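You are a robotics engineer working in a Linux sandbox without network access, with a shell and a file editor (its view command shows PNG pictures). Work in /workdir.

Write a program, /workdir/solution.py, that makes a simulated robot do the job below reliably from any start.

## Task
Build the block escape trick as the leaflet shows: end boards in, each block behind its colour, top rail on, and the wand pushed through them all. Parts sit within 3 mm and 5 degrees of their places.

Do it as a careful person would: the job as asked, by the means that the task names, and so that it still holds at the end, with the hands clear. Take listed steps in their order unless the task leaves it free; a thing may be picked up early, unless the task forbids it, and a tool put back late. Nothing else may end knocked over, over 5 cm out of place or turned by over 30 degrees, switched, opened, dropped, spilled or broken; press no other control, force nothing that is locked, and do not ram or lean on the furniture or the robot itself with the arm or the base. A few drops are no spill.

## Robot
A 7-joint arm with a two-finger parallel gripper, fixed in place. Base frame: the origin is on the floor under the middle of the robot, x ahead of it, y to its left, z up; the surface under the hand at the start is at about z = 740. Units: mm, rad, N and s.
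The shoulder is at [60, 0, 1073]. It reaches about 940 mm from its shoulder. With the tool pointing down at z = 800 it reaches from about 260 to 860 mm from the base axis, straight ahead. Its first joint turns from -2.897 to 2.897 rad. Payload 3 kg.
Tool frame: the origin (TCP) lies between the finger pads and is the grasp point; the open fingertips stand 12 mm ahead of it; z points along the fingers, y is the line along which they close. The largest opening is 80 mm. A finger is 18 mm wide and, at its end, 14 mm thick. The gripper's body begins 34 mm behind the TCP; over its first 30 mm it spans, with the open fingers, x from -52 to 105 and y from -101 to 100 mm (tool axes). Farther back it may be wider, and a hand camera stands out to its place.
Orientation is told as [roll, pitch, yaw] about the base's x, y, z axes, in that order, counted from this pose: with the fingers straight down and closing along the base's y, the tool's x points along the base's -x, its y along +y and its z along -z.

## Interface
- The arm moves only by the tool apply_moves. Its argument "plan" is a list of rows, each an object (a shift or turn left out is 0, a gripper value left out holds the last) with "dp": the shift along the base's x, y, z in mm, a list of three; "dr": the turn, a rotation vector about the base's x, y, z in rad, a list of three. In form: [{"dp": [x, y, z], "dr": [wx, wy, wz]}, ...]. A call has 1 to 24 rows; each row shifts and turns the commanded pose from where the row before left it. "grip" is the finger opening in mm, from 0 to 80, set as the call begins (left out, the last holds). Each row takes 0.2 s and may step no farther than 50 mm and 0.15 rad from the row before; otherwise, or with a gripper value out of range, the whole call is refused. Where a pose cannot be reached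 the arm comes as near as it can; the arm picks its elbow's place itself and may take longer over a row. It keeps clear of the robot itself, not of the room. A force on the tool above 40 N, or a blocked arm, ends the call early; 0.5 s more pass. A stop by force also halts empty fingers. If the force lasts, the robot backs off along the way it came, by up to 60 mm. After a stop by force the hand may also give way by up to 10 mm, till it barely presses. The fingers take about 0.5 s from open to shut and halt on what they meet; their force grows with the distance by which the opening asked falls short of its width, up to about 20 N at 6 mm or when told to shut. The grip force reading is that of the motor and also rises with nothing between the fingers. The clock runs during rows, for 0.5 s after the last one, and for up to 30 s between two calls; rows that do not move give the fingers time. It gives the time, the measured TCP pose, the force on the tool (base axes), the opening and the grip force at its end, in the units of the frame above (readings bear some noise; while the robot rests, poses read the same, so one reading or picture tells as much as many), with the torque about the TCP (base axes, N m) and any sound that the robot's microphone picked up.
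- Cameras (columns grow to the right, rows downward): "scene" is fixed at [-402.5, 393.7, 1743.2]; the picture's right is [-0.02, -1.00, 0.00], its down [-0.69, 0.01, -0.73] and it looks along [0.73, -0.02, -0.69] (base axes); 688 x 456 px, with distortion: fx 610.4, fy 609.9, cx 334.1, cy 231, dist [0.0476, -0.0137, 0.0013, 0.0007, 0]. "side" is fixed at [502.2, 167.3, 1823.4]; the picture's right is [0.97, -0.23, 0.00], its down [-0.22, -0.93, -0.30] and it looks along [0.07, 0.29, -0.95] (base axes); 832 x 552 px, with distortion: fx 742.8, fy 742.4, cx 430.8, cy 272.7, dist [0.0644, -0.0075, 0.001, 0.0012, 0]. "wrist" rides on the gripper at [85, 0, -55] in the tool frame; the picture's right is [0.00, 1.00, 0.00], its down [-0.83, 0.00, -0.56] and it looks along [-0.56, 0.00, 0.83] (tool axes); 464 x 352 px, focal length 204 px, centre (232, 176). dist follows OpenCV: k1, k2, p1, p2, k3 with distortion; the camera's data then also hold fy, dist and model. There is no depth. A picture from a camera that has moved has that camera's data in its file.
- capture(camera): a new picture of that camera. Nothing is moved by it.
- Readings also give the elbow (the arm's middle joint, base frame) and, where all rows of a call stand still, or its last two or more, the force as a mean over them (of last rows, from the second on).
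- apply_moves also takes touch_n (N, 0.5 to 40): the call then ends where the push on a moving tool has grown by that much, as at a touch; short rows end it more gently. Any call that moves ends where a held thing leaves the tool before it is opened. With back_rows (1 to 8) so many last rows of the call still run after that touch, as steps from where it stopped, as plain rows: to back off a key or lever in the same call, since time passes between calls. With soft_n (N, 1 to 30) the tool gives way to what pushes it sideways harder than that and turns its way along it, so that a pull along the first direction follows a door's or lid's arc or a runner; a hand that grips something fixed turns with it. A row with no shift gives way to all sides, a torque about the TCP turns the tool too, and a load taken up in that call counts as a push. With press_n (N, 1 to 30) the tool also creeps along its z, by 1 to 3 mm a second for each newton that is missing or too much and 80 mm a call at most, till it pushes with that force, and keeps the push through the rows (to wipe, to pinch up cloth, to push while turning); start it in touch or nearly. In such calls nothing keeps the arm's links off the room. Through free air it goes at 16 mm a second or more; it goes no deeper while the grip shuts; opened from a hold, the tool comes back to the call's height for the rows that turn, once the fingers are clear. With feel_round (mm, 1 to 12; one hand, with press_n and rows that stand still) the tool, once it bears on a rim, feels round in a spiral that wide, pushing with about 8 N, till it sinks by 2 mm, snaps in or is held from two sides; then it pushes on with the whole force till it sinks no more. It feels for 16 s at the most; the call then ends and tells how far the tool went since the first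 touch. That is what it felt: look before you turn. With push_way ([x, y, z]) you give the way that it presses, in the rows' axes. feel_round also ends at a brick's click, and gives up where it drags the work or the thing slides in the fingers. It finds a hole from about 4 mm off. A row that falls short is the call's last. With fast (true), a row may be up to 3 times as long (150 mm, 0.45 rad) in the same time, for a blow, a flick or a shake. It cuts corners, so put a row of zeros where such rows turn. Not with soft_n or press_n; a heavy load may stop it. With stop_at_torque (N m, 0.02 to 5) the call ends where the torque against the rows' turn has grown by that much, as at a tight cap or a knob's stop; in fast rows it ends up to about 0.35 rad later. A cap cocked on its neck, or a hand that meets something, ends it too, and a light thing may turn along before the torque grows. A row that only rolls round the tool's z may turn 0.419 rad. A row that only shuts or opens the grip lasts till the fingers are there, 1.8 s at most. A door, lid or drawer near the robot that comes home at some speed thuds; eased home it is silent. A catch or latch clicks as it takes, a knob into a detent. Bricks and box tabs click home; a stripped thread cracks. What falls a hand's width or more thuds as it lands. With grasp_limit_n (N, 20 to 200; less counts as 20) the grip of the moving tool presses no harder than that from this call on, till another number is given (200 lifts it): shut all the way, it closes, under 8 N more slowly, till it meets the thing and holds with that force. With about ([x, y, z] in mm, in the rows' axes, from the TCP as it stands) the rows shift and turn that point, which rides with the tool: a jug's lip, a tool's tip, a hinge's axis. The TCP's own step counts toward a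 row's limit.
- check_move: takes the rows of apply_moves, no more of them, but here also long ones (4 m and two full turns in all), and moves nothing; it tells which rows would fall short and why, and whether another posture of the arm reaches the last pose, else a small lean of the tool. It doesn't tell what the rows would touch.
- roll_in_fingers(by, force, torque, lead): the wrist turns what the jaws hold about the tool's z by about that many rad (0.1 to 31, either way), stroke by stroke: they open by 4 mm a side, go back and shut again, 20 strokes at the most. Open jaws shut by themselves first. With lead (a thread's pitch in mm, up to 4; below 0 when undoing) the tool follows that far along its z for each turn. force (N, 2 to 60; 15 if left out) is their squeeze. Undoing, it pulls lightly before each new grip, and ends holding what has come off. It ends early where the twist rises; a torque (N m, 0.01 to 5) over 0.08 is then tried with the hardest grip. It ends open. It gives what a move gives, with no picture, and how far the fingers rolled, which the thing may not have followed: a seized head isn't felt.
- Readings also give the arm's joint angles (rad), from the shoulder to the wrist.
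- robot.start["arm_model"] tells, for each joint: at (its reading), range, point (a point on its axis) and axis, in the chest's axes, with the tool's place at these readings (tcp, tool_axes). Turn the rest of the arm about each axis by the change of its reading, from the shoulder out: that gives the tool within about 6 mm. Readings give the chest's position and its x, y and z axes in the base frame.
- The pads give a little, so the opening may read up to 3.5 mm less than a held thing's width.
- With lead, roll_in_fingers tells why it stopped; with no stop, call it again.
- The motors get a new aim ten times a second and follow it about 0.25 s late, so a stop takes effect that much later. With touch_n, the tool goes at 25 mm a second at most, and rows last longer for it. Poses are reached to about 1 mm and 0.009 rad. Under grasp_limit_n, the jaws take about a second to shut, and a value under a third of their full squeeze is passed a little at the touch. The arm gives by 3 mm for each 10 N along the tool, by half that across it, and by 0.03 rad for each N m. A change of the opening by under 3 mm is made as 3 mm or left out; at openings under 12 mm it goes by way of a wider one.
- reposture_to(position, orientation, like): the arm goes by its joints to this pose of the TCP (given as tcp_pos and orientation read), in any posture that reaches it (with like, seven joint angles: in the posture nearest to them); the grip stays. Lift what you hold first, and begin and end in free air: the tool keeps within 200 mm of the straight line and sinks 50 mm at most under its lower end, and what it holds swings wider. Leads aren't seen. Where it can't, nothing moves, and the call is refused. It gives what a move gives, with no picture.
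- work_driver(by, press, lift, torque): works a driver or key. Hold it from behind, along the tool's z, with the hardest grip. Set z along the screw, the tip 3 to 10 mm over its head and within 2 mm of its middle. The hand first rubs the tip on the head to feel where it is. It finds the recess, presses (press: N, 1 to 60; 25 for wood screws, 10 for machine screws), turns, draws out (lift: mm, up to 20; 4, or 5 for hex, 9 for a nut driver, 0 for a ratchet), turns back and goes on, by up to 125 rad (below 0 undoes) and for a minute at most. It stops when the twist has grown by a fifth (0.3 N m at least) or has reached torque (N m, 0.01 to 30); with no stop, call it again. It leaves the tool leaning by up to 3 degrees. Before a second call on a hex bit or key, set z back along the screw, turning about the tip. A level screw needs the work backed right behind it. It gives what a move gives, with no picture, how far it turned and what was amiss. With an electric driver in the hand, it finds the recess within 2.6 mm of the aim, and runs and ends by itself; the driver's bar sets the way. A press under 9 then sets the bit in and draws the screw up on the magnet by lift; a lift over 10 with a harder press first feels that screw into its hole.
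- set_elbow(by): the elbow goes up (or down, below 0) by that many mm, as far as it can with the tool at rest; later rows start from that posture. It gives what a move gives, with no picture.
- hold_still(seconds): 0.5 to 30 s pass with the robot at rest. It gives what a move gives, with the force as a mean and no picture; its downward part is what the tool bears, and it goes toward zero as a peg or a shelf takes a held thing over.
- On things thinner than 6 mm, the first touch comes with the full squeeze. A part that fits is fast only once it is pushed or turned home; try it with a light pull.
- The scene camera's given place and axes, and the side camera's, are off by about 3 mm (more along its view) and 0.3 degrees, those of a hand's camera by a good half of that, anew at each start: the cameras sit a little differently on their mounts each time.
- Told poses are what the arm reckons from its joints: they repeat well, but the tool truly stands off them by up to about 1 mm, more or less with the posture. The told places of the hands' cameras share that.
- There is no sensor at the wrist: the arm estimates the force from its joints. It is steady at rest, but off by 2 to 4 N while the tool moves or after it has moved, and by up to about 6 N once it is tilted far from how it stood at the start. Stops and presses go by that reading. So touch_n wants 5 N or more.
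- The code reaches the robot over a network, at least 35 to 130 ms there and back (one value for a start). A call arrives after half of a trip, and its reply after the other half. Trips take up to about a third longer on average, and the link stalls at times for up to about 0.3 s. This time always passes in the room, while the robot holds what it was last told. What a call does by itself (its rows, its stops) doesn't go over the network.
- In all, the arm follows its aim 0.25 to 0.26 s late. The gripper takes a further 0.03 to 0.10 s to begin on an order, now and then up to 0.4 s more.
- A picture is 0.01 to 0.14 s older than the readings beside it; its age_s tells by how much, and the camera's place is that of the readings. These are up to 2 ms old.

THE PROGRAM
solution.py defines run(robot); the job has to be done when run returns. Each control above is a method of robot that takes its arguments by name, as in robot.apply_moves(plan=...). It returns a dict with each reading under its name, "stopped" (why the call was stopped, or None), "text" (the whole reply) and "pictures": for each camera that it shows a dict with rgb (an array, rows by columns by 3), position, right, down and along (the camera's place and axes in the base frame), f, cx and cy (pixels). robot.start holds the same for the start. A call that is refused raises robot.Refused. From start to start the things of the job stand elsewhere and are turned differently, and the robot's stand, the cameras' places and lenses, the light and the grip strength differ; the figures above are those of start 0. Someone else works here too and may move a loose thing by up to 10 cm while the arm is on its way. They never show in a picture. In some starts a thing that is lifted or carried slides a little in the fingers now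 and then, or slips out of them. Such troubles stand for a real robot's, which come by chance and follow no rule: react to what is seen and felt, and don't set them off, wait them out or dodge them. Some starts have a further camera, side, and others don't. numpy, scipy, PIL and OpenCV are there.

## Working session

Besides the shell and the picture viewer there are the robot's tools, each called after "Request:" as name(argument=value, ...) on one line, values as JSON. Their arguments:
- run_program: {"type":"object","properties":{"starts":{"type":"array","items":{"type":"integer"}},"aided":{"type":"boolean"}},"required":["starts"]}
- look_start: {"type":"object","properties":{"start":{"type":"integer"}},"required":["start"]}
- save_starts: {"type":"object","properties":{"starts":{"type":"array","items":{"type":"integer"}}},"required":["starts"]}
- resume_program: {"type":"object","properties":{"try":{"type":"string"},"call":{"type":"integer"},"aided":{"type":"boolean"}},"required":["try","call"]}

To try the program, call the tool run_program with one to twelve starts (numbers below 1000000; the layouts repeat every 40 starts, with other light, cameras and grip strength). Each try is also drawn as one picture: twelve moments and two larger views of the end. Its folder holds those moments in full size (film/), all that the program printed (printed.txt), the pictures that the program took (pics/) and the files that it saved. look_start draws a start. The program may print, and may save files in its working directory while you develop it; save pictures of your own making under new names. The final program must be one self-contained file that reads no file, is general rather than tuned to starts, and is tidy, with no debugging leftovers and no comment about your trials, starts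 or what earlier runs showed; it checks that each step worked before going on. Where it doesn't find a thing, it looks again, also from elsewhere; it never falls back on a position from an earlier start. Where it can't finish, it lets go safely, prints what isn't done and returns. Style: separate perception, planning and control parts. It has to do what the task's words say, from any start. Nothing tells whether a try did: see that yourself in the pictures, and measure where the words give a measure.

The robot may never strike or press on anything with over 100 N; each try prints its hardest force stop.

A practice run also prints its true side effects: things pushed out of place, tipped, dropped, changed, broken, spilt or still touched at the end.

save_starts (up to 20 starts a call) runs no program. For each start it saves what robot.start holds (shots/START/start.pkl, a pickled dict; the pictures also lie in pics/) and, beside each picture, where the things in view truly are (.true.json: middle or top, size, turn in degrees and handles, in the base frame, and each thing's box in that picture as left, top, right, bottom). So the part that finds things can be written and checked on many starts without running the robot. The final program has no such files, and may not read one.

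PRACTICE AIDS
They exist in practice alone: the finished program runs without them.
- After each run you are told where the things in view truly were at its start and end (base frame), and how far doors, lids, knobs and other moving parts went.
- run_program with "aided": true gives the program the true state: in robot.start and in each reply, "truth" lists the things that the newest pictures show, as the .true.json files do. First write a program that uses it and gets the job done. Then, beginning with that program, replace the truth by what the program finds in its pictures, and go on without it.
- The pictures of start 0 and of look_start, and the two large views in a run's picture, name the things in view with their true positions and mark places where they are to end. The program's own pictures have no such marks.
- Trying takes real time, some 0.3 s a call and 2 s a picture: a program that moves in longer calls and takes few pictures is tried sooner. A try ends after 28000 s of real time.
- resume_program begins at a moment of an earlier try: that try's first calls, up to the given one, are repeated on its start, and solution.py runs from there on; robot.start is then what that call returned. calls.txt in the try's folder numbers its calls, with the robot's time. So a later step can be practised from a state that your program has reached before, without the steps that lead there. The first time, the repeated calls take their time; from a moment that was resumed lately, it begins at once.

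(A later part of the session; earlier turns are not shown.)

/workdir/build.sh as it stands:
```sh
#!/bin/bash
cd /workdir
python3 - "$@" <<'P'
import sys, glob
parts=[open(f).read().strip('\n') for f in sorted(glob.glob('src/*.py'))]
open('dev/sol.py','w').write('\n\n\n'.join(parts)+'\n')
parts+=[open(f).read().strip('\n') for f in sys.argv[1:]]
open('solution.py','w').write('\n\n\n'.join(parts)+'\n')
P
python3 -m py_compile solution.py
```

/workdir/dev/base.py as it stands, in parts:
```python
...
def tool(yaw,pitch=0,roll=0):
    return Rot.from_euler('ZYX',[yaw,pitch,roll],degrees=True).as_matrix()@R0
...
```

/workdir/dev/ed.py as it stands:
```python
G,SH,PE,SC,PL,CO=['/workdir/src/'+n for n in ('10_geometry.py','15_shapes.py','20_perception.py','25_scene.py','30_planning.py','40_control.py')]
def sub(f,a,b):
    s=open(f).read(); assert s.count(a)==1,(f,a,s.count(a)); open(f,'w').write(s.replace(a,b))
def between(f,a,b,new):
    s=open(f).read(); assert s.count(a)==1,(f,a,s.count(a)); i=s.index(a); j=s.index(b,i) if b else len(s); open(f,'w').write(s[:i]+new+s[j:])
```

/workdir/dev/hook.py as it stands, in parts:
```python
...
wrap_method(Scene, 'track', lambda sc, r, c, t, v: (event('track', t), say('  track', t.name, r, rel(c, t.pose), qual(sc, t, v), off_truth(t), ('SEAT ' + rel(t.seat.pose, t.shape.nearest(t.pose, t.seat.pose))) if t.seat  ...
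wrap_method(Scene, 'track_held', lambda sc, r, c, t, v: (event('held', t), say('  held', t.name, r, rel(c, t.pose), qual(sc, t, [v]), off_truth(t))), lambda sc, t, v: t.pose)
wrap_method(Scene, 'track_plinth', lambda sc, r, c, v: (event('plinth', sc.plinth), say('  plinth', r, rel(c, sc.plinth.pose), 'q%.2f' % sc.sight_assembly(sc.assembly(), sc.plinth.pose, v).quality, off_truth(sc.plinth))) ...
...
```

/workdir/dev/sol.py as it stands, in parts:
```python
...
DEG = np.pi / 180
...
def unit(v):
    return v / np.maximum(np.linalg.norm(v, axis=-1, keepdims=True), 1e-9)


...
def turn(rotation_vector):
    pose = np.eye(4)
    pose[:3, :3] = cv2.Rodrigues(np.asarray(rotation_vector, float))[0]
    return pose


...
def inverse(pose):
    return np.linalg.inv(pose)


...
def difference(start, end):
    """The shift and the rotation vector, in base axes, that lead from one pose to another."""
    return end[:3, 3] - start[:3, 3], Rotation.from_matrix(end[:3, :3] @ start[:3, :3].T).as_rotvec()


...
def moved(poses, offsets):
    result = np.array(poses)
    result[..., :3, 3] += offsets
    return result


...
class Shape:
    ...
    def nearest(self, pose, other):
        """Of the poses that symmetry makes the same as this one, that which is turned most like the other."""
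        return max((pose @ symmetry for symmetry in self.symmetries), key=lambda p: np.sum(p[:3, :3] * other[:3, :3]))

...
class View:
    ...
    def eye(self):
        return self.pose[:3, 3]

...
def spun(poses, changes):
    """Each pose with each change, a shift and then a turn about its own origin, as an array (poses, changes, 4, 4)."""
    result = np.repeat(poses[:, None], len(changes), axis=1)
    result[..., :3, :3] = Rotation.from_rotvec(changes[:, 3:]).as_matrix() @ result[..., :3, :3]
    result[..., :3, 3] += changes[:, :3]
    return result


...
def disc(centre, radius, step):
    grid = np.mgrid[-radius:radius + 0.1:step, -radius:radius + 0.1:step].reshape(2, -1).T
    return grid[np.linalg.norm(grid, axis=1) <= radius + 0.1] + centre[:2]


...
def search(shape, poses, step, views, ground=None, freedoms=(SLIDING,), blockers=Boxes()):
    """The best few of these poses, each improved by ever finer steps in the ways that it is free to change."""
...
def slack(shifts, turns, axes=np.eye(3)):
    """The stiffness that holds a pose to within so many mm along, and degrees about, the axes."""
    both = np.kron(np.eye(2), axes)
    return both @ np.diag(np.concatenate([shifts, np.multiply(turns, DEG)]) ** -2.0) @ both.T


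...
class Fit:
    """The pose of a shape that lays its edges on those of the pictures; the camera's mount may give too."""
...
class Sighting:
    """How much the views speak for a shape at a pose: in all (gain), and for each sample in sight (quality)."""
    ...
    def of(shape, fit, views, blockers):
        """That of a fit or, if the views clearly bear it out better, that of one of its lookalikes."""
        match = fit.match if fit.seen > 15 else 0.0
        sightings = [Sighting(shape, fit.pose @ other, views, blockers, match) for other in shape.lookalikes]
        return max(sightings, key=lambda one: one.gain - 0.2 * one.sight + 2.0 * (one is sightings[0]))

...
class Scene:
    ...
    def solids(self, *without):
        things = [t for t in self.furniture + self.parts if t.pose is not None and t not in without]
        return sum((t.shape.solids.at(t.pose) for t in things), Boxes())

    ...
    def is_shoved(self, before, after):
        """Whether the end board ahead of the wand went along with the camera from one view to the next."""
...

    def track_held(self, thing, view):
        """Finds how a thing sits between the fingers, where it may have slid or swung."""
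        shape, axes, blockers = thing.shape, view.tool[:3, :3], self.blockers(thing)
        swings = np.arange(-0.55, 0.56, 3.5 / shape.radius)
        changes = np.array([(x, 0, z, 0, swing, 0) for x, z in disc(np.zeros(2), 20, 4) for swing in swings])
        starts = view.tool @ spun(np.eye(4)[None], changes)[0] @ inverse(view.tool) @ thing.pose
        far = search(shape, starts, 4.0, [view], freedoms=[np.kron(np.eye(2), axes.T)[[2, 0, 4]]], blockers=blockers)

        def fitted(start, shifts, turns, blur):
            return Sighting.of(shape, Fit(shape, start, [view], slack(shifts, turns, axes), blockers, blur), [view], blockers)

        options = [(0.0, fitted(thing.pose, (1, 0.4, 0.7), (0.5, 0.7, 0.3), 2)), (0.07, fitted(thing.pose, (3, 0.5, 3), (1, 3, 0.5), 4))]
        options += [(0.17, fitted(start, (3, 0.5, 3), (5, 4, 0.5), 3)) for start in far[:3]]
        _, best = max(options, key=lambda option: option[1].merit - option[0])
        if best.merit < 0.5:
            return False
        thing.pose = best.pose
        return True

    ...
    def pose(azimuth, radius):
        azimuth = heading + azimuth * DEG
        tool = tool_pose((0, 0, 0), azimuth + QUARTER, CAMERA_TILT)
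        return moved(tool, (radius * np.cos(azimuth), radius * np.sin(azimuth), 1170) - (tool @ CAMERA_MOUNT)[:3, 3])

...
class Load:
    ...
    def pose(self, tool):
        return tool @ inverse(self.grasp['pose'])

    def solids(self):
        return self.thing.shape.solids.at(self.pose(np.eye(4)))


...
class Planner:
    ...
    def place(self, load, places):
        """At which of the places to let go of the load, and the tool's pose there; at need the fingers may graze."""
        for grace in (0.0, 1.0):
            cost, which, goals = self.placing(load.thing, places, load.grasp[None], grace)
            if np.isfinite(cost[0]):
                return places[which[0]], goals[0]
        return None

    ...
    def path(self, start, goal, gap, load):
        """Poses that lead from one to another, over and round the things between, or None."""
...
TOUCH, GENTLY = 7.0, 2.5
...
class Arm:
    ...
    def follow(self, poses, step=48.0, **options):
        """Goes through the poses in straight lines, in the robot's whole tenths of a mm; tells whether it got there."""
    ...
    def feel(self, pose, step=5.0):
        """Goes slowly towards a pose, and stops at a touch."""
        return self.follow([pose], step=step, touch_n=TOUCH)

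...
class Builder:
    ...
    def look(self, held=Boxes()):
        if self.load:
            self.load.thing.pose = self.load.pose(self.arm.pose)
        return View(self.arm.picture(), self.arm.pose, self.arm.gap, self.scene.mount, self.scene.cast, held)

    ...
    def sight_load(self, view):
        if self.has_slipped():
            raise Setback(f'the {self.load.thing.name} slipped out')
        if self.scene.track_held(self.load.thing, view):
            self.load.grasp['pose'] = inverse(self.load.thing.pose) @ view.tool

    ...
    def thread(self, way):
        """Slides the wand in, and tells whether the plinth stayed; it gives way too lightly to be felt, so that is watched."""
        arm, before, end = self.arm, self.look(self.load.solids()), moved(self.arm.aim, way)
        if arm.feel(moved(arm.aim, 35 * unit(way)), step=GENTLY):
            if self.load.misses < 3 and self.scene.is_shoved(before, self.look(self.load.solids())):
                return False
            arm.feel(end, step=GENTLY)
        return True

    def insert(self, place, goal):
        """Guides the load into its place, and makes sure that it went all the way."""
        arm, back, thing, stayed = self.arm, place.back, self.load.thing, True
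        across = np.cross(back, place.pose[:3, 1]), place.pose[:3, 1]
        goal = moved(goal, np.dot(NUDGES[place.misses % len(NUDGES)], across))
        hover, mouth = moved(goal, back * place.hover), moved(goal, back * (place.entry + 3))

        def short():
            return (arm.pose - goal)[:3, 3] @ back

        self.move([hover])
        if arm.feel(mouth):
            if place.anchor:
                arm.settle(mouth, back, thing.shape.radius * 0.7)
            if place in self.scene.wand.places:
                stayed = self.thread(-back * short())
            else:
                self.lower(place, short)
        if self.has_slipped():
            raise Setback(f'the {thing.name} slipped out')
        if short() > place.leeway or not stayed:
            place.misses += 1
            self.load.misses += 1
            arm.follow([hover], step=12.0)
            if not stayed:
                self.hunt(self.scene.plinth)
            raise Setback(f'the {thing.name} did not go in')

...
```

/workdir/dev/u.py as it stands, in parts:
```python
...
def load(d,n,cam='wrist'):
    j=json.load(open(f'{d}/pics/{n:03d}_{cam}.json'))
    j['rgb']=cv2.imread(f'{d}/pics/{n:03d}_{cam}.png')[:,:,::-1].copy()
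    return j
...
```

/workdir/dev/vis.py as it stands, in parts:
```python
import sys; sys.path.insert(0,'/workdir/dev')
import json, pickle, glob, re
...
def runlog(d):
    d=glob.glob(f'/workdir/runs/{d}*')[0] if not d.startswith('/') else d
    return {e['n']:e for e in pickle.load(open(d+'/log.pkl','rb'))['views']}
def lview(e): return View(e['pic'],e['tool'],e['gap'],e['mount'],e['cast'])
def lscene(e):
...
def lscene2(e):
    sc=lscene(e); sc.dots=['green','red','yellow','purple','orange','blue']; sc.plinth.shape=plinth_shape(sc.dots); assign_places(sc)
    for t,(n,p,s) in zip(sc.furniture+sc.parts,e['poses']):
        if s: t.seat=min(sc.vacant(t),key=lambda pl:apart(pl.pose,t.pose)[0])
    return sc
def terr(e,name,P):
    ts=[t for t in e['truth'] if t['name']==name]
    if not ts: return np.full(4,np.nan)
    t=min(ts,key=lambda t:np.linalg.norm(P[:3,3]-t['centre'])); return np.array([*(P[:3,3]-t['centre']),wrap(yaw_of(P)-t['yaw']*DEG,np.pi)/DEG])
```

```bash
cd /workdir; ./build.sh dev/hook.py; cat > dev/t70.py <<'E'
from vis import *
import sys
def opts(sc,thing,view):
    shape, axes, blockers = thing.shape, view.tool[:3, :3], sc.blockers(thing)
    swings = np.arange(-0.55, 0.56, 3.5 / shape.radius)
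    changes = np.array([(x, 0, z, 0, swing, 0) for x, z in disc(np.zeros(2), 20, 4) for swing in swings])
    starts = view.tool @ spun(np.eye(4)[None], changes)[0] @ inverse(view.tool) @ thing.pose
    far = search(shape, starts, 4.0, [view], freedoms=[np.kron(np.eye(2), axes.T)[[2, 0, 4]]], blockers=blockers)
    def fitted(start, shifts, turns, blur):
        return Sighting.of(shape, Fit(shape, start, [view], slack(shifts, turns, axes), blockers, blur), [view], blockers)
    options = [('firm', fitted(thing.pose, (1, 0.4, 0.7), (0.5, 0.7, 0.3), 2)), ('loose', fitted(thing.pose, (3, 0.5, 3), (1, 3, 0.5), 4))]
    options += [('far', fitted(start, (3, 0.5, 3), (5, 4, 0.5), 3)) for start in far[:3]]
    for a in (-5,-2.5,2.5,5):
        options.append((f'sw{a}',fitted(view.tool@turn(Y*a*DEG)@inverse(view.tool)@thing.pose,(1, 0.4, 0.7), (0.5, 1.5, 0.3), 2)))
    return options
for r,n in [('028_start195',42),('028_start195',48),('028_start195',53),('028_start191',41),('027_start184',52)]:
    L=runlog(r); e=L[n]; sc=lscene2(e); v=lview(e); t=sc.held
    T=[x for x in e['truth'] if x['name']=='black wand']; print(r,n,T[0] if T else None)
    for name,s in opts(sc,t,v):
        m,sp=difference(inverse(v.tool)@t.pose,inverse(v.tool)@s.pose)
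        ax=s.pose[:3,0]
        print('  ',name,m,sp/DEG,'q%.2f m%.2f merit %.2f gain %.0f'%(s.quality,s.match,s.merit,s.gain),'pitch %.1f'%(np.arcsin(ax[2])/DEG),terr(e,'black wand',s.pose))
E
cd dev; python3 t70.py
```

```text
028_start195 42 {'name': 'black wand', 'centre': [230.0, 128.0, 781.0], 'size': [294.0, 12.0, 12.0], 'yaw': 166.0, 'tilt': 41, 'foot_top_z': [767.0, 796.0]}
   firm [0.36 0.04 0.96] [-0.08 -0.28 -0.18] q0.45 m0.76 merit 1.21 gain 56 pitch 0.0 [ 1.25 -0.56 -0.86 -1.07]
   loose [0.73 0.14 0.85] [-0.1  -3.49 -0.15] q0.43 m0.82 merit 1.26 gain 54 pitch 2.8 [ 0.9  -0.35 -0.87  0.5 ]
   far [12.77 -0.2   1.73] [ 2.55 15.64  0.45] q0.13 m0.47 merit 0.60 gain 15 pitch -13.0 [-10.84   1.    -3.33 -10.32]
   far [ 7.54 -0.71  8.87] [ 2.99 20.52  0.62] q0.19 m0.48 merit 0.66 gain 22 pitch -17.0 [ -5.55  -4.01  -8.37 -13.3 ]
   far [-2.1  -0.9  13.59] [ 3.   21.37  0.62] q0.14 m0.48 merit 0.62 gain 15 pitch -17.7 [  3.99  -8.29 -10.81 -13.78]
   sw-5 [-0.47  0.13  1.59] [-0.07 -3.62 -0.16] q0.42 m0.80 merit 1.22 gain 52 pitch 2.9 [ 2.1  -0.94 -1.31  0.57]
   sw-2.5 [-0.1   0.12  1.05] [-0.06 -3.45 -0.16] q0.43 m0.83 merit 1.25 gain 53 pitch 2.8 [ 1.71 -0.61 -0.9   0.48]
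   sw2.5 [0.6  0.03 0.13] [-0.06  0.01 -0.14] q0.45 m0.70 merit 1.15 gain 56 pitch -0.2 [ 0.97 -0.09 -0.17 -1.25]
   sw5 [ 0.23  0.54 -2.55] [0.03 4.   0.08] q0.33 m0.51 merit 0.84 gain 40 pitch -3.6 [ 1.33  1.66  1.92 -3.42]
028_start195 48 {'name': 'black wand', 'centre': [230.0, 130.0, 783.0], 'size': [294.0, 12.0, 12.0], 'yaw': 166.0, 'tilt': 40, 'foot_top_z': [767.0, 798.0]}
   firm [-0.02  0.42  0.3 ] [-0.   -0.24  0.01] q0.45 m0.76 merit 1.21 gain 55 pitch 0.3 [ 2.48 -1.   -1.97 -1.35]
   loose [ 0.77  0.48 -0.51] [ 0.01 -3.37  0.11] q0.42 m0.83 merit 1.26 gain 53 pitch 3.1 [ 1.7  -0.38 -1.4   0.12]
   far [16.16  0.45 -1.95] [ 0.62 -4.77  0.11] q0.44 m0.79 merit 1.23 gain 51 pitch 4.3 [-13.27   3.31  -2.28   0.76]
   far [-1.45 -1.49 24.17] [  3.62 -13.01  -0.83] q0.35 m0.58 merit 0.93 gain 48 pitch 11.0 [  3.86 -15.2  -21.25   5.69]
   far [16.51  0.01 -0.88] [ 1.04 23.59  0.23] q0.27 m0.26 merit 0.53 gain 35 pitch -19.9 [-13.7    2.45  -3.02 -14.23]
   sw-5 [-0.7   0.49  1.09] [ 0.02 -3.83  0.09] q0.40 m0.76 merit 1.16 gain 50 pitch 3.5 [ 3.17 -1.48 -2.58  0.36]
   sw-2.5 [-0.35  0.5   0.36] [ 0.03 -3.57  0.13] q0.41 m0.80 merit 1.22 gain 52 pitch 3.2 [ 2.82 -1.03 -2.01  0.2 ]
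   sw2.5 [ 0.2   0.42 -0.56] [0.01 0.06 0.04] q0.47 m0.72 merit 1.18 gain 57 pitch 0.1 [ 2.25 -0.51 -1.25 -1.53]
   sw5 [ 0.28  0.35 -1.58] [-0.    0.43  0.01] q0.48 m0.63 merit 1.11 gain 59 pitch -0.3 [ 2.14 -0.03 -0.36 -1.69]
028_start195 53 {'name': 'black wand', 'centre': [346.0, 302.0, 793.0], 'size': [294.0, 12.0, 12.0], 'yaw': 55.0, 'tilt': 9, 'foot_top_z': [779.0, 807.0]}
   firm [0.1  0.22 0.51] [-0.02 -0.1  -0.05] q0.50 m0.75 merit 1.26 gain 61 pitch -0.1 [-0.95 -2.54 -1.84 -0.  ]
   loose [ 1.43  0.18 -1.12] [-0.01 -2.96  0.01] q0.48 m0.87 merit 1.35 gain 60 pitch 2.8 [-0.08 -1.24 -0.42 -0.08]
   far [ 2.01 -0.22  4.36] [ 3.58 18.21  0.61] q0.19 m0.43 merit 0.62 gain 21 pitch -18.3 [-0.54 -1.22 -5.92 -1.75]
   far [11.71  0.41 -2.69] [-3.8  19.47 -0.66] q0.19 m0.29 merit 0.48 gain 21 pitch -19.6 [ 6.09  7.12 -0.41  1.94]
   far [-0.83 -0.69  9.42] [ 3.83 18.29  0.63] q0.20 m0.49 merit 0.69 gain 24 pitch -18.4 [ -2.96  -3.87 -10.51  -1.86]
   sw-5 [-0.79  0.2   0.55] [-0.   -3.34  0.01] q0.48 m0.72 merit 1.20 gain 59 pitch 3.2 [-1.48 -3.25 -1.74 -0.08]
   sw-2.5 [-0.46  0.2  -0.25] [ 0.   -3.05  0.02] q0.48 m0.80 merit 1.27 gain 60 pitch 2.9 [-1.22 -2.88 -1.   -0.09]
   sw2.5 [ 0.3   0.22 -0.38] [0.01 0.22 0.02] q0.51 m0.70 merit 1.20 gain 61 pitch -0.4 [-0.75 -2.27 -0.98 -0.07]
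   sw5 [ 0.3  0.3 -1.9] [0.06 0.8  0.15] q0.50 m0.60 merit 1.10 gain 61 pitch -1.0 [-0.57 -2.13  0.52 -0.21]
028_start191 41 {'name': 'black wand', 'centre': [476.0, -278.0, 781.0], 'size': [294.0, 12.0, 12.0], 'yaw': 74.0, 'tilt': 16, 'foot_top_z': [763.0, 798.0]}
   firm [-1.04 -0.56 -0.95] [0.27 0.49 0.33] q0.06 m0.34 merit 0.40 gain 7 pitch 0.4 [0.55 0.54 2.75 0.07]
   loose [-1.59 -0.85 -2.39] [0.21 0.98 0.18] q0.13 m0.57 merit 0.70 gain 15 pitch 0.9 [0.87 0.61 4.28 0.23]
   far [ 0.94 -0.18  2.88] [-0.49  4.12 -0.01] q0.24 m0.75 merit 0.99 gain 26 pitch 4.0 [-0.05 -0.22 -1.48  0.61]
   far [ 9.68 -0.16 -1.72] [0.26 5.54 0.04] q0.20 m0.48 merit 0.68 gain 19 pitch 5.4 [-2.65 -9.51  0.66  0.33]
   far [-5.36 -0.33  5.38] [ 0.23  5.4  -0.03] q0.16 m0.42 merit 0.58 gain 17 pitch 5.3 [ 1.91  6.22 -2.22  0.4 ]
   sw-5 [-0.88  0.48 -4.5 ] [-0.29 -3.19 -0.42] q0.05 m0.22 merit 0.27 gain 7 pitch -3.3 [-0.75 -0.23  6.13  0.94]
   sw-2.5 [-0.29 -0.53 -2.44] [-0.25 -1.04 -0.36] q0.10 m0.21 merit 0.31 gain 12 pitch -1.2 [ 0.22 -0.53  3.98  0.87]
   sw2.5 [ 0.93 -0.19  2.86] [-0.12  4.11 -0.12] q0.24 m0.75 merit 0.99 gain 26 pitch 4.0 [-0.04 -0.22 -1.45  0.6 ]
   sw5 [ 1.54 -0.13  4.18] [-0.15  4.82 -0.15] q0.19 m0.72 merit 0.91 gain 20 pitch 4.7 [-0.16 -0.43 -2.89  0.63]
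027_start184 52 {'name': 'black wand', 'centre': [701.0, 84.0, 779.0], 'size': [294.0, 12.0, 12.0], 'yaw': 122.0, 'tilt': 15, 'foot_top_z': [764.0, 795.0]}
   firm [ 0.31  0.38 -1.28] [0.04 0.82 0.08] q0.10 m0.33 merit 0.43 gain 13 pitch 1.1 [ 0.5  -0.1   2.13  0.33]
   loose [1.07 0.32 0.09] [ 0.05  2.99 -0.  ] q0.19 m0.54 merit 0.74 gain 23 pitch 3.3 [ 0.76 -0.4   0.61  0.4 ]
   far [-5.37 -0.04 29.33] [-0.06 25.76  0.04] q0.25 m0.26 merit 0.52 gain 25 pitch 26.1 [ -6.1   11.31 -26.09   0.29]
   far [10.71  0.44 -3.45] [-0.08  2.81 -0.02] q0.23 m0.64 merit 0.87 gain 24 pitch 3.1 [ 6.13 -9.09  1.62  0.45]
   far [ 4.71  0.   20.96] [ 0.02 25.83  0.01] q0.26 m0.37 merit 0.64 gain 24 pitch 26.1 [  0.2    1.26 -20.51   0.27]
   sw-5 [-0.93  0.3  -4.43] [ 0.2  -2.82  0.32] q-0.06 m0.25 merit 0.19 gain -9 pitch -2.5 [0.32 0.28 5.48 0.08]
   sw-2.5 [ 0.02  0.55 -2.88] [ 0.05 -0.43  0.08] q0.07 m0.33 merit 0.40 gain 9 pitch -0.1 [ 0.4  -0.3   3.74  0.34]
   sw2.5 [1.36 0.16 1.75] [0.07 3.74 0.07] q0.24 m0.51 merit 0.75 gain 29 pitch 4.0 [ 0.83 -0.19 -1.07  0.31]
   sw5 [0.79 0.36 2.56] [-0.02  3.82 -0.01] q0.20 m0.56 merit 0.76 gain 24 pitch 4.1 [ 0.26  0.34 -1.71  0.42]
```

```bash
cd /workdir; cat > dev/t71.py <<'E'
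from vis import *
import sys
def opts(sc,thing,view):
    shape, axes, blockers = thing.shape, view.tool[:3, :3], sc.blockers(thing)
    def fitted(start, shifts, turns, blur):
        return Sighting.of(shape, Fit(shape, start, [view], slack(shifts, turns, axes), blockers, blur), [view], blockers)
    return fitted(thing.pose, (1, 0.4, 0.7), (0.5, 0.7, 0.3), 2), fitted(thing.pose, (3, 0.5, 3), (1, 3, 0.5), 4)
n_all={}
for f in sorted(glob.glob('/workdir/runs/0[12]*/log.pkl')):
    if int(f.split('/')[-2][:3])<17: continue
    try: d=pickle.load(open(f,'rb'))
    except Exception: continue
    V={e['n']:e for e in d['views']}; ev=d['events']
    for k,x in enumerate(ev):
        if x['kind']!='held': continue
        e=V[x['pic']]
        try: sc=lscene(e)
        except Exception as ex: continue
        if not hasattr(sc,'held'): continue
        v=lview(e); t=sc.held
        a,b=opts(sc,t,v)
        kind=t.name.split()[-1]; n_all[kind]=n_all.get(kind,0)+1
        m,sp=difference(inverse(v.tool)@a.pose,inverse(v.tool)@t.shape.nearest(b.pose,a.pose))
        size=np.linalg.norm(m[1:])+np.linalg.norm(sp)*t.shape.radius*0.8
        if size>2.5 and -0.01<b.merit-a.merit<0.12:
            nxt=next((y['kind'] for y in ev[k+1:] if y['kind'] in('in','miss','held')),None)
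            nm={'wand':'black wand'}.get(t.name,t.name)
            print(f.split('/')[-2],x['pic'],kind,m,sp/DEG,'merit %.2f %+.2f (match %+.2f)'%(a.merit,b.merit-a.merit,b.match-a.match),nxt,terr(e,nm,a.pose),terr(e,nm,b.pose))
print(n_all)
E
cd dev; time python3 t71.py
```

```text
017_start83 21 block [-1.58 -0.01  0.3 ] [ 0.32  6.38 -0.05] merit 0.14 +0.05 (match +0.06) held [-1.35 -0.66 14.7  89.6 ] [-2.75 -1.38 14.4  89.68]
018_start89 56 wand [ 0.11 -0.42  2.76] [0.05 1.39 0.21] merit 0.99 +0.09 (match +0.05) in [ 0.07 -0.61 -0.   -0.59] [ 0.47 -0.41 -2.76 -0.8 ]
019_start94 16 board [-2.63 -0.15  3.91] [-0.36  1.4  -0.04] merit 1.05 +0.10 (match +0.12) in [-0.57  6.9  -2.36  0.08] [-0.56  5.94 -6.98  0.01]
019_start95 47 wand [ 0.02 -0.4   2.87] [0.04 1.36 0.2 ] merit 1.06 +0.11 (match +0.12) miss [1.06 0.13 0.08 0.14] [ 0.89 -0.23 -2.79 -0.06]
019_start99 41 wand [-1.68  0.15  2.04] [-0.01 -0.64  0.1 ] merit 1.17 +0.00 (match +0.03) in [ 1.24 -0.33 -0.45  0.1 ] [-0.19 -1.35 -2.43 -0.1 ]
020_start104 57 wand [ 1.32  0.04 -1.  ] [0.25 2.11 0.31] merit 0.54 +0.09 (match +0.06) miss [-0.   -1.09  1.66  0.08] [ 0.77 -2.42  2.27 -0.29]
021_start102 51 wand [ 0.87 -0.11  1.3 ] [-0.06 -0.69 -0.08] merit 1.17 +0.07 (match +0.06) in [-3.67  2.83  1.79 -0.25] [-4.24  3.11  0.36 -0.17]
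022_start118 41 wand [ 0.32 -0.    1.63] [-0.   -0.71  0.01] merit 1.14 +0.03 (match +0.03) miss [-2.84 -0.9   0.92 -0.11] [-2.74 -1.18 -0.71  0.01]
022_start118 43 wand [ 0.71 -0.02  1.32] [ 0.03 -0.67  0.  ] merit 1.16 +0.04 (match +0.05) in [-2.68 -0.63  0.41  0.14] [-2.99 -1.1  -0.99  0.25]
023_start121 65 wand [-1.21  0.22  2.11] [ 0.02 -0.73  0.1 ] merit 1.24 +0.01 (match +0.01) in [ 0.83 -0.73  0.64 -0.22] [ 1.08  0.48 -1.46 -0.32]
023_start148 20 block [-0.61  0.01 -0.63] [0.16 5.81 0.18] merit 1.06 +0.05 (match +0.06) in [-0.33  0.6  -1.1  -0.16] [-0.59  1.19 -0.52 -0.32]
023_start155 53 wand [0.2  0.2  0.87] [-0.13 -3.51 -0.16] merit 1.00 +0.12 (match +0.15) miss [ 1.46  0.18 -0.99 -1.11] [ 1.41 -0.09 -1.86  0.79]
025_start166 51 wand [ 0.81  0.03 -1.96] [ 0.02 -2.07  0.04] merit 1.21 +0.11 (match +0.10) in [ 0.87 -1.07 -2.36 -0.26] [ 0.01 -0.23 -0.62  0.07]
028_start195 42 wand [ 0.38  0.1  -0.11] [-0.02 -3.21  0.03] merit 1.21 +0.05 (match +0.07) miss [ 1.25 -0.56 -0.86 -1.07] [ 0.9  -0.35 -0.87  0.5 ]
028_start195 44 wand [ 0.49  0.07 -0.28] [ 0.   -3.15  0.05] merit 1.21 +0.06 (match +0.08) miss [ 2.07 -0.91 -1.69 -1.45] [ 1.59 -0.62 -1.56  0.08]
028_start195 48 wand [ 0.8   0.05 -0.81] [ 0.02 -3.13  0.1 ] merit 1.21 +0.05 (match +0.08) held [ 2.48 -1.   -1.97 -1.35] [ 1.7  -0.38 -1.4   0.12]
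028_start195 51 wand [ 0.35  0.06 -0.95] [-0.02 -3.01  0.02] merit 1.24 +0.02 (match +0.03) miss [ 2.65 -1.28 -1.85 -1.19] [ 2.32 -0.66 -1.11  0.29]
028_start195 53 wand [ 1.33 -0.04 -1.64] [ 0.01 -2.86  0.06] merit 1.26 +0.10 (match +0.11) held [-0.95 -2.54 -1.84 -0.  ] [-0.08 -1.24 -0.42 -0.08]
{'board': 201, 'block': 572, 'rail': 98, 'wand': 117}
real	1m4.261s
user	0m59.944s
sys	0m2.546s
```

```bash
cd /workdir; rm -rf src_ctx10; cp -r src src_ctx10; cat > /tmp/e1.py <<'E'
import sys; sys.path.insert(0,'/workdir/dev')
from ed import *
sub(CO,'''        """Slides the wand in, and tells whether the plinth stayed; it gives way too lightly to be felt, so that is watched."""
        arm, before, end = self.arm, self.look(self.load.solids()), moved(self.arm.aim, way)
        if arm.feel(moved(arm.aim, 35 * unit(way)), step=GENTLY):
            if self.load.misses < 3 and self.scene.is_shoved(before, self.look(self.load.solids())):
                return False
            arm.feel(end, step=GENTLY)
        return True
''','''        """Slides the wand in, unless the plinth goes along; it gives way too lightly to be felt, so that is watched."""
        arm, before, end = self.arm, self.look(self.load.solids()), moved(self.arm.aim, way)
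        if arm.feel(moved(arm.aim, 35 * unit(way)), step=GENTLY):
            if self.load.misses >= 3 or not self.scene.is_shoved(before, self.look(self.load.solids())):
                arm.feel(end, step=GENTLY)
''')
sub(CO,"arm, back, thing, stayed = self.arm, place.back, self.load.thing, True","arm, back, thing = self.arm, place.back, self.load.thing")
sub(CO,"stayed = self.thread(-back * short())","self.thread(-back * short())")
sub(CO,'''        if short() > place.leeway or not stayed:
            place.misses += 1
            self.load.misses += 1
            arm.follow([hover], step=12.0)
            if not stayed:
''','''        if short() > place.leeway:
            place.misses += 1
            self.load.misses += 1
            may_have_pushed = short() < place.entry - 10
            arm.follow([hover], step=12.0)
            if may_have_pushed:
''')
sub(CO,"self.scene.track_held(self.load.thing, view):","self.scene.track_held(self.load.thing, view, doubted=self.load.misses > 0):")
sub(SC,'''    def track_held(self, thing, view):
        """Finds how a thing sits between the fingers, where it may have slid or swung."""''','''    def track_held(self, thing, view, doubted):
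        """Finds how a thing sits between the fingers; unless that is doubted, it has more likely not slid or swung."""''')
sub(SC,'''        options = [(0.0, fitted(thing.pose, (1, 0.4, 0.7), (0.5, 0.7, 0.3), 2)), (0.07, fitted(thing.pose, (3, 0.5, 3), (1, 3, 0.5), 4))]
''','''        options = [(0.07 * doubted, fitted(thing.pose, (1, 0.4, 0.7), (0.5, 0.7, 0.3), 2)),
                   (0.07, fitted(thing.pose, (3, 0.5, 3), (1, 3, 0.5), 4))]
''')
E
python3 /tmp/e1.py; sed -i "s/lambda sc, r, c, t, v: (event('held', t)/lambda sc, r, c, t, v, doubted: (event('held', t)/; s/off_truth(t))), lambda sc, t, v: t.pose)\$/off_truth(t))), lambda sc, t, v, doubted: t.pose)/" dev/hook.py; grep -n "track_held" dev/hook.py | cut -c1-260; grep -n "'track'," dev/hook.py | rev | cut -c1-60 | rev; ./build.sh dev/hook.py
```

```text
107:wrap_method(Scene, 'track_held', lambda sc, r, c, t, v, doubted: (event('held', t), say('  held', t.name, r, rel(c, t.pose), qual(sc, t, [v]), off_truth(t))), lambda sc, t, v, doubted: t.pose)bash: rev: command not found
bash: rev: command not found
```

Request:
run_program(starts=[195,214,223,228,235,238,275,315], aided=true)

```text
start 195: the program ran to its end; ended at 406 s after 237 calls; force stops 0; side effects: none; picture: runs/029_start195/film.png
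truly, at the start (base frame, mm): weighted plinth middle [516.0, 51.0, 755.0], turned 165.0 degrees; green block middle [628.0, 270.0, 762.0], turned -95.0 degrees; red block middle [579.0, 217.0, 762.0], turned -9.0 degrees; yellow block middle [628.0, 336.0, 762.0], turned -174.0 degrees; purple block middle [564.0, 336.0, 762.0], turned -90.0 degrees; orange block middle [628.0, 204.0, 762.0], turned 0.0 degrees; blue block middle [564.0, 270.0, 762.0], turned 0.0 degrees; end board middle [695.0, 310.0, 774.0], turned -90.0 degrees; end board middle [695.0, 230.0, 774.0], turned -90.0 degrees; top rail middle [737.0, -306.0, 762.0], turned -88.0 degrees; black wand middle [687.0, -308.0, 762.0], turned -88.0 degrees; block tray middle [630.0, 270.0, 746.0], turned -90.0 degrees
truly, at the end (base frame, mm): weighted plinth middle [516.0, 51.0, 755.0], turned 165.0 degrees; green block middle [603.0, 28.0, 781.0], turned 165.0 degrees; red block middle [568.0, 38.0, 781.0], turned -15.0 degrees; yellow block middle [533.0, 47.0, 781.0], turned 165.0 degrees; purple block middle [499.0, 56.0, 781.0], turned 165.0 degrees; orange block middle [464.0, 66.0, 781.0], turned -15.0 degrees; blue block middle [429.0, 75.0, 781.0], turned 165.0 degrees; end board middle [629.0, 21.0, 786.0], turned 165.0 degrees; end board middle [402.0, 82.0, 786.0], turned -15.0 degrees; top rail middle [515.0, 52.0, 807.0], turned -15.0 degrees; black wand middle [517.0, 52.0, 780.0], turned 165.0 degrees; block escape leaflet middle [895.0, 30.0, 873.0], turned -90.0 degrees; block tray middle [630.0, 270.0, 746.0], turned -90.0 degrees; wand tray middle [715.0, -307.0, 751.0], turned -88.0 degrees

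start 214: the program ran to its end; ended at 402 s after 227 calls; force stops 0; side effects: none; picture: runs/029_start214/film.png
truly, at the start (base frame, mm): weighted plinth middle [564.0, -81.0, 755.0], turned 5.0 degrees; green block middle [628.0, 173.0, 762.0], turned -99.0 degrees; red block middle [560.0, 111.0, 762.0], turned -88.0 degrees; yellow block middle [632.0, 239.0, 762.0], turned -178.0 degrees; purple block middle [568.0, 243.0, 762.0], turned -94.0 degrees; orange block middle [624.0, 107.0, 762.0], turned -4.0 degrees; blue block middle [564.0, 177.0, 762.0], turned -4.0 degrees; end board middle [697.0, 209.0, 774.0], turned -94.0 degrees; end board middle [692.0, 129.0, 774.0], turned -94.0 degrees; top rail middle [742.0, -390.0, 762.0], turned -90.0 degrees; black wand middle [692.0, -390.0, 762.0], turned -90.0 degrees; red t-shirt middle [644.0, 426.0, 790.0], its own corners (two of the hem, then the upper outer ends) [[601.0, 328.0, 746.0], [619.0, 360.0, 745.0], [684.0, 330.0, 774.0], [669.0, 330.0, 748.0]], the middle of its top edge [666.0, 484.0, 823.0], 12% lying open; washing basket middle [650.0, 430.0, 782.0], turned 180.0 degrees
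truly, at the end (base frame, mm): weighted plinth middle [564.0, -81.0, 755.0], turned 5.0 degrees; green block middle [475.0, -90.0, 781.0], turned -174.0 degrees; red block middle [511.0, -86.0, 781.0], turned -175.0 degrees; yellow block middle [546.0, -83.0, 781.0], turned -175.0 degrees; purple block middle [582.0, -80.0, 781.0], turned -175.0 degrees; orange block middle [618.0, -76.0, 781.0], turned 5.0 degrees; blue block middle [654.0, -73.0, 781.0], turned 5.0 degrees; end board middle [681.0, -71.0, 786.0], turned -175.0 degrees; end board middle [447.0, -92.0, 786.0], turned -175.0 degrees; top rail middle [565.0, -81.0, 807.0], turned 5.0 degrees; black wand middle [564.0, -82.0, 780.0], turned 5.0 degrees; block escape leaflet middle [897.0, -96.0, 873.0], turned -90.0 degrees; block tray middle [630.0, 173.0, 746.0], turned -94.0 degrees; wand tray middle [718.0, -390.0, 751.0], turned -90.0 degrees

start 223: the program ran to its end; ended at 413 s after 238 calls; force stops 0; side effects: none; picture: runs/029_start223/film.png
truly, at the start (base frame, mm): weighted plinth middle [406.0, 429.0, 755.0], turned -130.0 degrees; green block middle [244.0, 702.0, 762.0], turned -44.0 degrees; red block middle [239.0, 601.0, 762.0], turned -42.0 degrees; yellow block middle [193.0, 744.0, 762.0], turned -123.0 degrees; purple block middle [152.0, 695.0, 762.0], turned -39.0 degrees; orange block middle [285.0, 671.0, 762.0], turned 163.0 degrees; blue block middle [203.0, 653.0, 762.0], turned 51.0 degrees; end board middle [255.0, 780.0, 774.0], turned -39.0 degrees; end board middle [317.0, 729.0, 774.0], turned -39.0 degrees; top rail middle [730.0, 390.0, 762.0], turned -45.0 degrees; black wand middle [694.0, 355.0, 762.0], turned -45.0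 degrees; wand tray middle [714.0, 375.0, 751.0], turned -45.0 degrees
truly, at the end (base frame, mm): weighted plinth middle [406.0, 429.0, 755.0], turned -130.0 degrees; green block middle [464.0, 498.0, 781.0], turned -130.0 degrees; red block middle [441.0, 470.0, 781.0], turned -130.0 degrees; yellow block middle [418.0, 443.0, 781.0], turned -130.0 degrees; purple block middle [395.0, 415.0, 781.0], turned -130.0 degrees; orange block middle [372.0, 387.0, 781.0], turned -130.0 degrees; blue block middle [349.0, 360.0, 781.0], turned 50.0 degrees; end board middle [331.0, 339.0, 786.0], turned 50.0 degrees; end board middle [481.0, 519.0, 786.0], turned -130.0 degrees; top rail middle [406.0, 430.0, 807.0], turned 51.0 degrees; black wand middle [406.0, 428.0, 780.0], turned 50.0 degrees; block tray middle [244.0, 705.0, 746.0], turned -40.0 degrees; wand tray middle [715.0, 375.0, 751.0], turned -45.0 degrees

start 228: the program ran to its end; ended at 403 s after 233 calls; force stops 0; side effects: none; picture: runs/029_start228/film.png
truly, at the start (base frame, mm): weighted plinth middle [554.0, 111.0, 755.0], turned 24.0 degrees; green block middle [619.0, 351.0, 762.0], turned -99.0 degrees; red block middle [551.0, 289.0, 762.0], turned -88.0 degrees; yellow block middle [623.0, 417.0, 762.0], turned -178.0 degrees; purple block middle [559.0, 421.0, 762.0], turned -94.0 degrees; orange block middle [610.0, 270.0, 762.0], turned -128.0 degrees; blue block middle [540.0, 341.0, 762.0], turned -65.0 degrees; end board middle [688.0, 387.0, 774.0], turned -94.0 degrees; end board middle [683.0, 307.0, 774.0], turned -94.0 degrees; top rail middle [742.0, -190.0, 762.0], turned -90.0 degrees; black wand middle [692.0, -190.0, 762.0], turned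 -90.0 degrees; wand tray middle [720.0, -190.0, 751.0], turned -90.0 degrees
truly, at the end (base frame, mm): weighted plinth middle [554.0, 111.0, 755.0], turned 24.0 degrees; green block middle [472.0, 75.0, 781.0], turned -156.0 degrees; red block middle [505.0, 89.0, 781.0], turned -156.0 degrees; yellow block middle [538.0, 104.0, 781.0], turned -156.0 degrees; purple block middle [571.0, 118.0, 781.0], turned -156.0 degrees; orange block middle [604.0, 133.0, 781.0], turned -157.0 degrees; blue block middle [637.0, 147.0, 781.0], turned 24.0 degrees; end board middle [662.0, 159.0, 786.0], turned -156.0 degrees; end board middle [447.0, 63.0, 786.0], turned -156.0 degrees; top rail middle [554.0, 111.0, 807.0], turned -156.0 degrees; black wand middle [554.0, 111.0, 780.0], turned -156.0 degrees; block escape leaflet middle [895.0, 130.0, 873.0], turned -90.0 degrees; block tray middle [621.0, 350.0, 746.0], turned -93.0 degrees; wand tray middle [720.0, -190.0, 751.0], turned -90.0 degrees

start 235: the program ran to its end; ended at 431 s after 234 calls; force stops 0; side effects: none; picture: runs/029_start235/film.png
truly, at the start (base frame, mm): weighted plinth middle [516.0, 51.0, 755.0], turned 165.0 degrees; green block middle [628.0, 270.0, 762.0], turned -95.0 degrees; red block middle [579.0, 217.0, 762.0], turned -9.0 degrees; yellow block middle [628.0, 336.0, 762.0], turned -174.0 degrees; purple block middle [564.0, 336.0, 762.0], turned -90.0 degrees; orange block middle [628.0, 204.0, 762.0], turned 0.0 degrees; blue block middle [564.0, 270.0, 762.0], turned 0.0 degrees; end board middle [695.0, 310.0, 774.0], turned -90.0 degrees; end board middle [695.0, 230.0, 774.0], turned -90.0 degrees; top rail middle [737.0, -306.0, 762.0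], turned -88.0 degrees; black wand middle [687.0, -308.0, 762.0], turned -88.0 degrees; block tray middle [630.0, 270.0, 746.0], turned -90.0 degrees
truly, at the end (base frame, mm): weighted plinth middle [513.0, 49.0, 755.0], turned 165.0 degrees; green block middle [600.0, 27.0, 781.0], turned 165.0 degrees; red block middle [566.0, 36.0, 781.0], turned -15.0 degrees; yellow block middle [531.0, 45.0, 781.0], turned 165.0 degrees; purple block middle [496.0, 54.0, 781.0], turned 165.0 degrees; orange block middle [461.0, 63.0, 781.0], turned -15.0 degrees; blue block middle [426.0, 72.0, 781.0], turned -15.0 degrees; end board middle [627.0, 20.0, 786.0], turned 166.0 degrees; end board middle [400.0, 79.0, 786.0], turned -15.0 degrees; top rail middle [514.0, 49.0, 807.0], turned -15.0 degrees; black wand middle [514.0, 50.0, 780.0], turned 165.0 degrees; block escape leaflet middle [895.0, 30.0, 873.0], turned -90.0 degrees; block tray middle [630.0, 270.0, 746.0], turned -90.0 degrees; wand tray middle [718.0, -307.0, 751.0], turned -88.0 degrees

start 238: the program ran to its end; ended at 378 s after 223 calls; force stops 0; side effects: none; picture: runs/029_start238/film.png
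truly, at the start (base frame, mm): weighted plinth middle [447.0, 397.0, 755.0], turned -154.0 degrees; green block middle [325.0, 616.0, 762.0], turned -48.0 degrees; red block middle [330.0, 525.0, 762.0], turned -37.0 degrees; yellow block middle [276.0, 661.0, 762.0], turned -127.0 degrees; purple block middle [233.0, 614.0, 762.0], turned -43.0 degrees; orange block middle [373.0, 572.0, 762.0], turned 47.0 degrees; blue block middle [281.0, 569.0, 762.0], turned 47.0 degrees; end board middle [340.0, 693.0, 774.0], turned -43.0 degrees; end board middle [399.0, 639.0, 774.0], turned -43.0 degrees; top rail middle [800.0, 320.0, 762.0], turned -45.0 degrees; black wand middle [765.0, 284.0, 762.0], turned -45.0 degrees
truly, at the end (base frame, mm): weighted plinth middle [446.0, 397.0, 755.0], turned -154.0 degrees; green block middle [527.0, 437.0, 781.0], turned -154.0 degrees; red block middle [495.0, 422.0, 781.0], turned 26.0 degrees; yellow block middle [463.0, 406.0, 781.0], turned -154.0 degrees; purple block middle [430.0, 390.0, 781.0], turned -154.0 degrees; orange block middle [398.0, 374.0, 781.0], turned -154.0 degrees; blue block middle [366.0, 358.0, 781.0], turned 26.0 degrees; end board middle [552.0, 449.0, 786.0], turned -154.0 degrees; end board middle [341.0, 346.0, 786.0], turned 26.0 degrees; top rail middle [446.0, 397.0, 807.0], turned 26.0 degrees; black wand middle [446.0, 397.0, 780.0], turned 26.0 degrees; block escape leaflet middle [677.0, 663.0, 873.0], turned -47.0 degrees; wand tray middle [785.0, 304.0, 751.0], turned -45.0 degrees; block tray middle [326.0, 618.0, 746.0], turned -43.0 degrees

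start 275: the program ran to its end; ended at 389 s after 226 calls; force stops 0; side effects: none; picture: runs/029_start275/film.png
truly, at the start (base frame, mm): weighted plinth middle [516.0, 51.0, 755.0], turned 165.0 degrees; green block middle [628.0, 270.0, 762.0], turned -95.0 degrees; red block middle [579.0, 217.0, 762.0], turned -9.0 degrees; yellow block middle [628.0, 336.0, 762.0], turned -174.0 degrees; purple block middle [564.0, 336.0, 762.0], turned -90.0 degrees; orange block middle [628.0, 204.0, 762.0], turned 0.0 degrees; blue block middle [564.0, 270.0, 762.0], turned 0.0 degrees; end board middle [695.0, 310.0, 774.0], turned -90.0 degrees; end board middle [695.0, 230.0, 774.0], turned -90.0 degrees; top rail middle [737.0, -306.0, 762.0], turned -88.0 degrees; black wand middle [687.0, -308.0, 762.0], turned -88.0 degrees
truly, at the end (base frame, mm): weighted plinth middle [516.0, 51.0, 755.0], turned 165.0 degrees; green block middle [602.0, 28.0, 781.0], turned 165.0 degrees; red block middle [568.0, 37.0, 781.0], turned -16.0 degrees; yellow block middle [533.0, 46.0, 781.0], turned 165.0 degrees; purple block middle [498.0, 56.0, 781.0], turned 165.0 degrees; orange block middle [463.0, 65.0, 781.0], turned -15.0 degrees; blue block middle [429.0, 74.0, 781.0], turned -16.0 degrees; end board middle [629.0, 20.0, 786.0], turned 165.0 degrees; end board middle [402.0, 82.0, 786.0], turned -15.0 degrees; top rail middle [516.0, 51.0, 807.0], turned -15.0 degrees; black wand middle [687.0, -308.0, 762.0], turned -89.0 degrees; wand tray middle [715.0, -307.0, 751.0], turned -88.0 degrees; block escape leaflet middle [895.0, 30.0, 873.0], turned -90.0 degrees
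Not finished: the arm was stopped on its way. Not in place: wand.

start 315: the program ran to its end; ended at 394 s after 227 calls; force stops 0; side effects: none; picture: runs/029_start315/film.png
truly, at the start (base frame, mm): weighted plinth middle [516.0, 51.0, 755.0], turned 165.0 degrees; green block middle [628.0, 270.0, 762.0], turned -95.0 degrees; red block middle [579.0, 217.0, 762.0], turned -9.0 degrees; yellow block middle [628.0, 336.0, 762.0], turned -174.0 degrees; purple block middle [564.0, 336.0, 762.0], turned -90.0 degrees; orange block middle [628.0, 204.0, 762.0], turned 0.0 degrees; blue block middle [564.0, 270.0, 762.0], turned 0.0 degrees; end board middle [695.0, 310.0, 774.0], turned -90.0 degrees; end board middle [695.0, 230.0, 774.0], turned -90.0 degrees; top rail middle [737.0, -306.0, 762.0], turned -88.0 degrees; black wand middle [687.0, -308.0, 762.0], turned -88.0 degrees; block tray middle [630.0, 270.0, 746.0], turned -90.0 degrees; red t-shirt middle [644.0, 527.0, 790.0], its own corners (two of the hem, then the upper outer ends) [[601.0, 428.0, 746.0], [619.0, 460.0, 745.0], [684.0, 430.0, 774.0], [669.0, 430.0, 748.0]], the middle of its top edge [666.0, 585.0, 823.0], 12% lying open; washing basket middle [650.0, 530.0, 782.0], turned -180.0 degrees
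truly, at the end (base frame, mm): weighted plinth middle [516.0, 51.0, 755.0], turned 165.0 degrees; green block middle [603.0, 28.0, 781.0], turned 165.0 degrees; red block middle [568.0, 37.0, 781.0], turned -15.0 degrees; yellow block middle [533.0, 46.0, 781.0], turned 165.0 degrees; purple block middle [498.0, 56.0, 781.0], turned 165.0 degrees; orange block middle [463.0, 65.0, 781.0], turned -15.0 degrees; blue block middle [429.0, 75.0, 781.0], turned -15.0 degrees; end board middle [629.0, 21.0, 786.0], turned 165.0 degrees; end board middle [402.0, 82.0, 786.0], turned -15.0 degrees; top rail middle [515.0, 52.0, 807.0], turned -15.0 degrees; black wand middle [515.0, 52.0, 780.0], turned -15.0 degrees; block tray middle [630.0, 270.0, 746.0], turned -90.0 degrees
```

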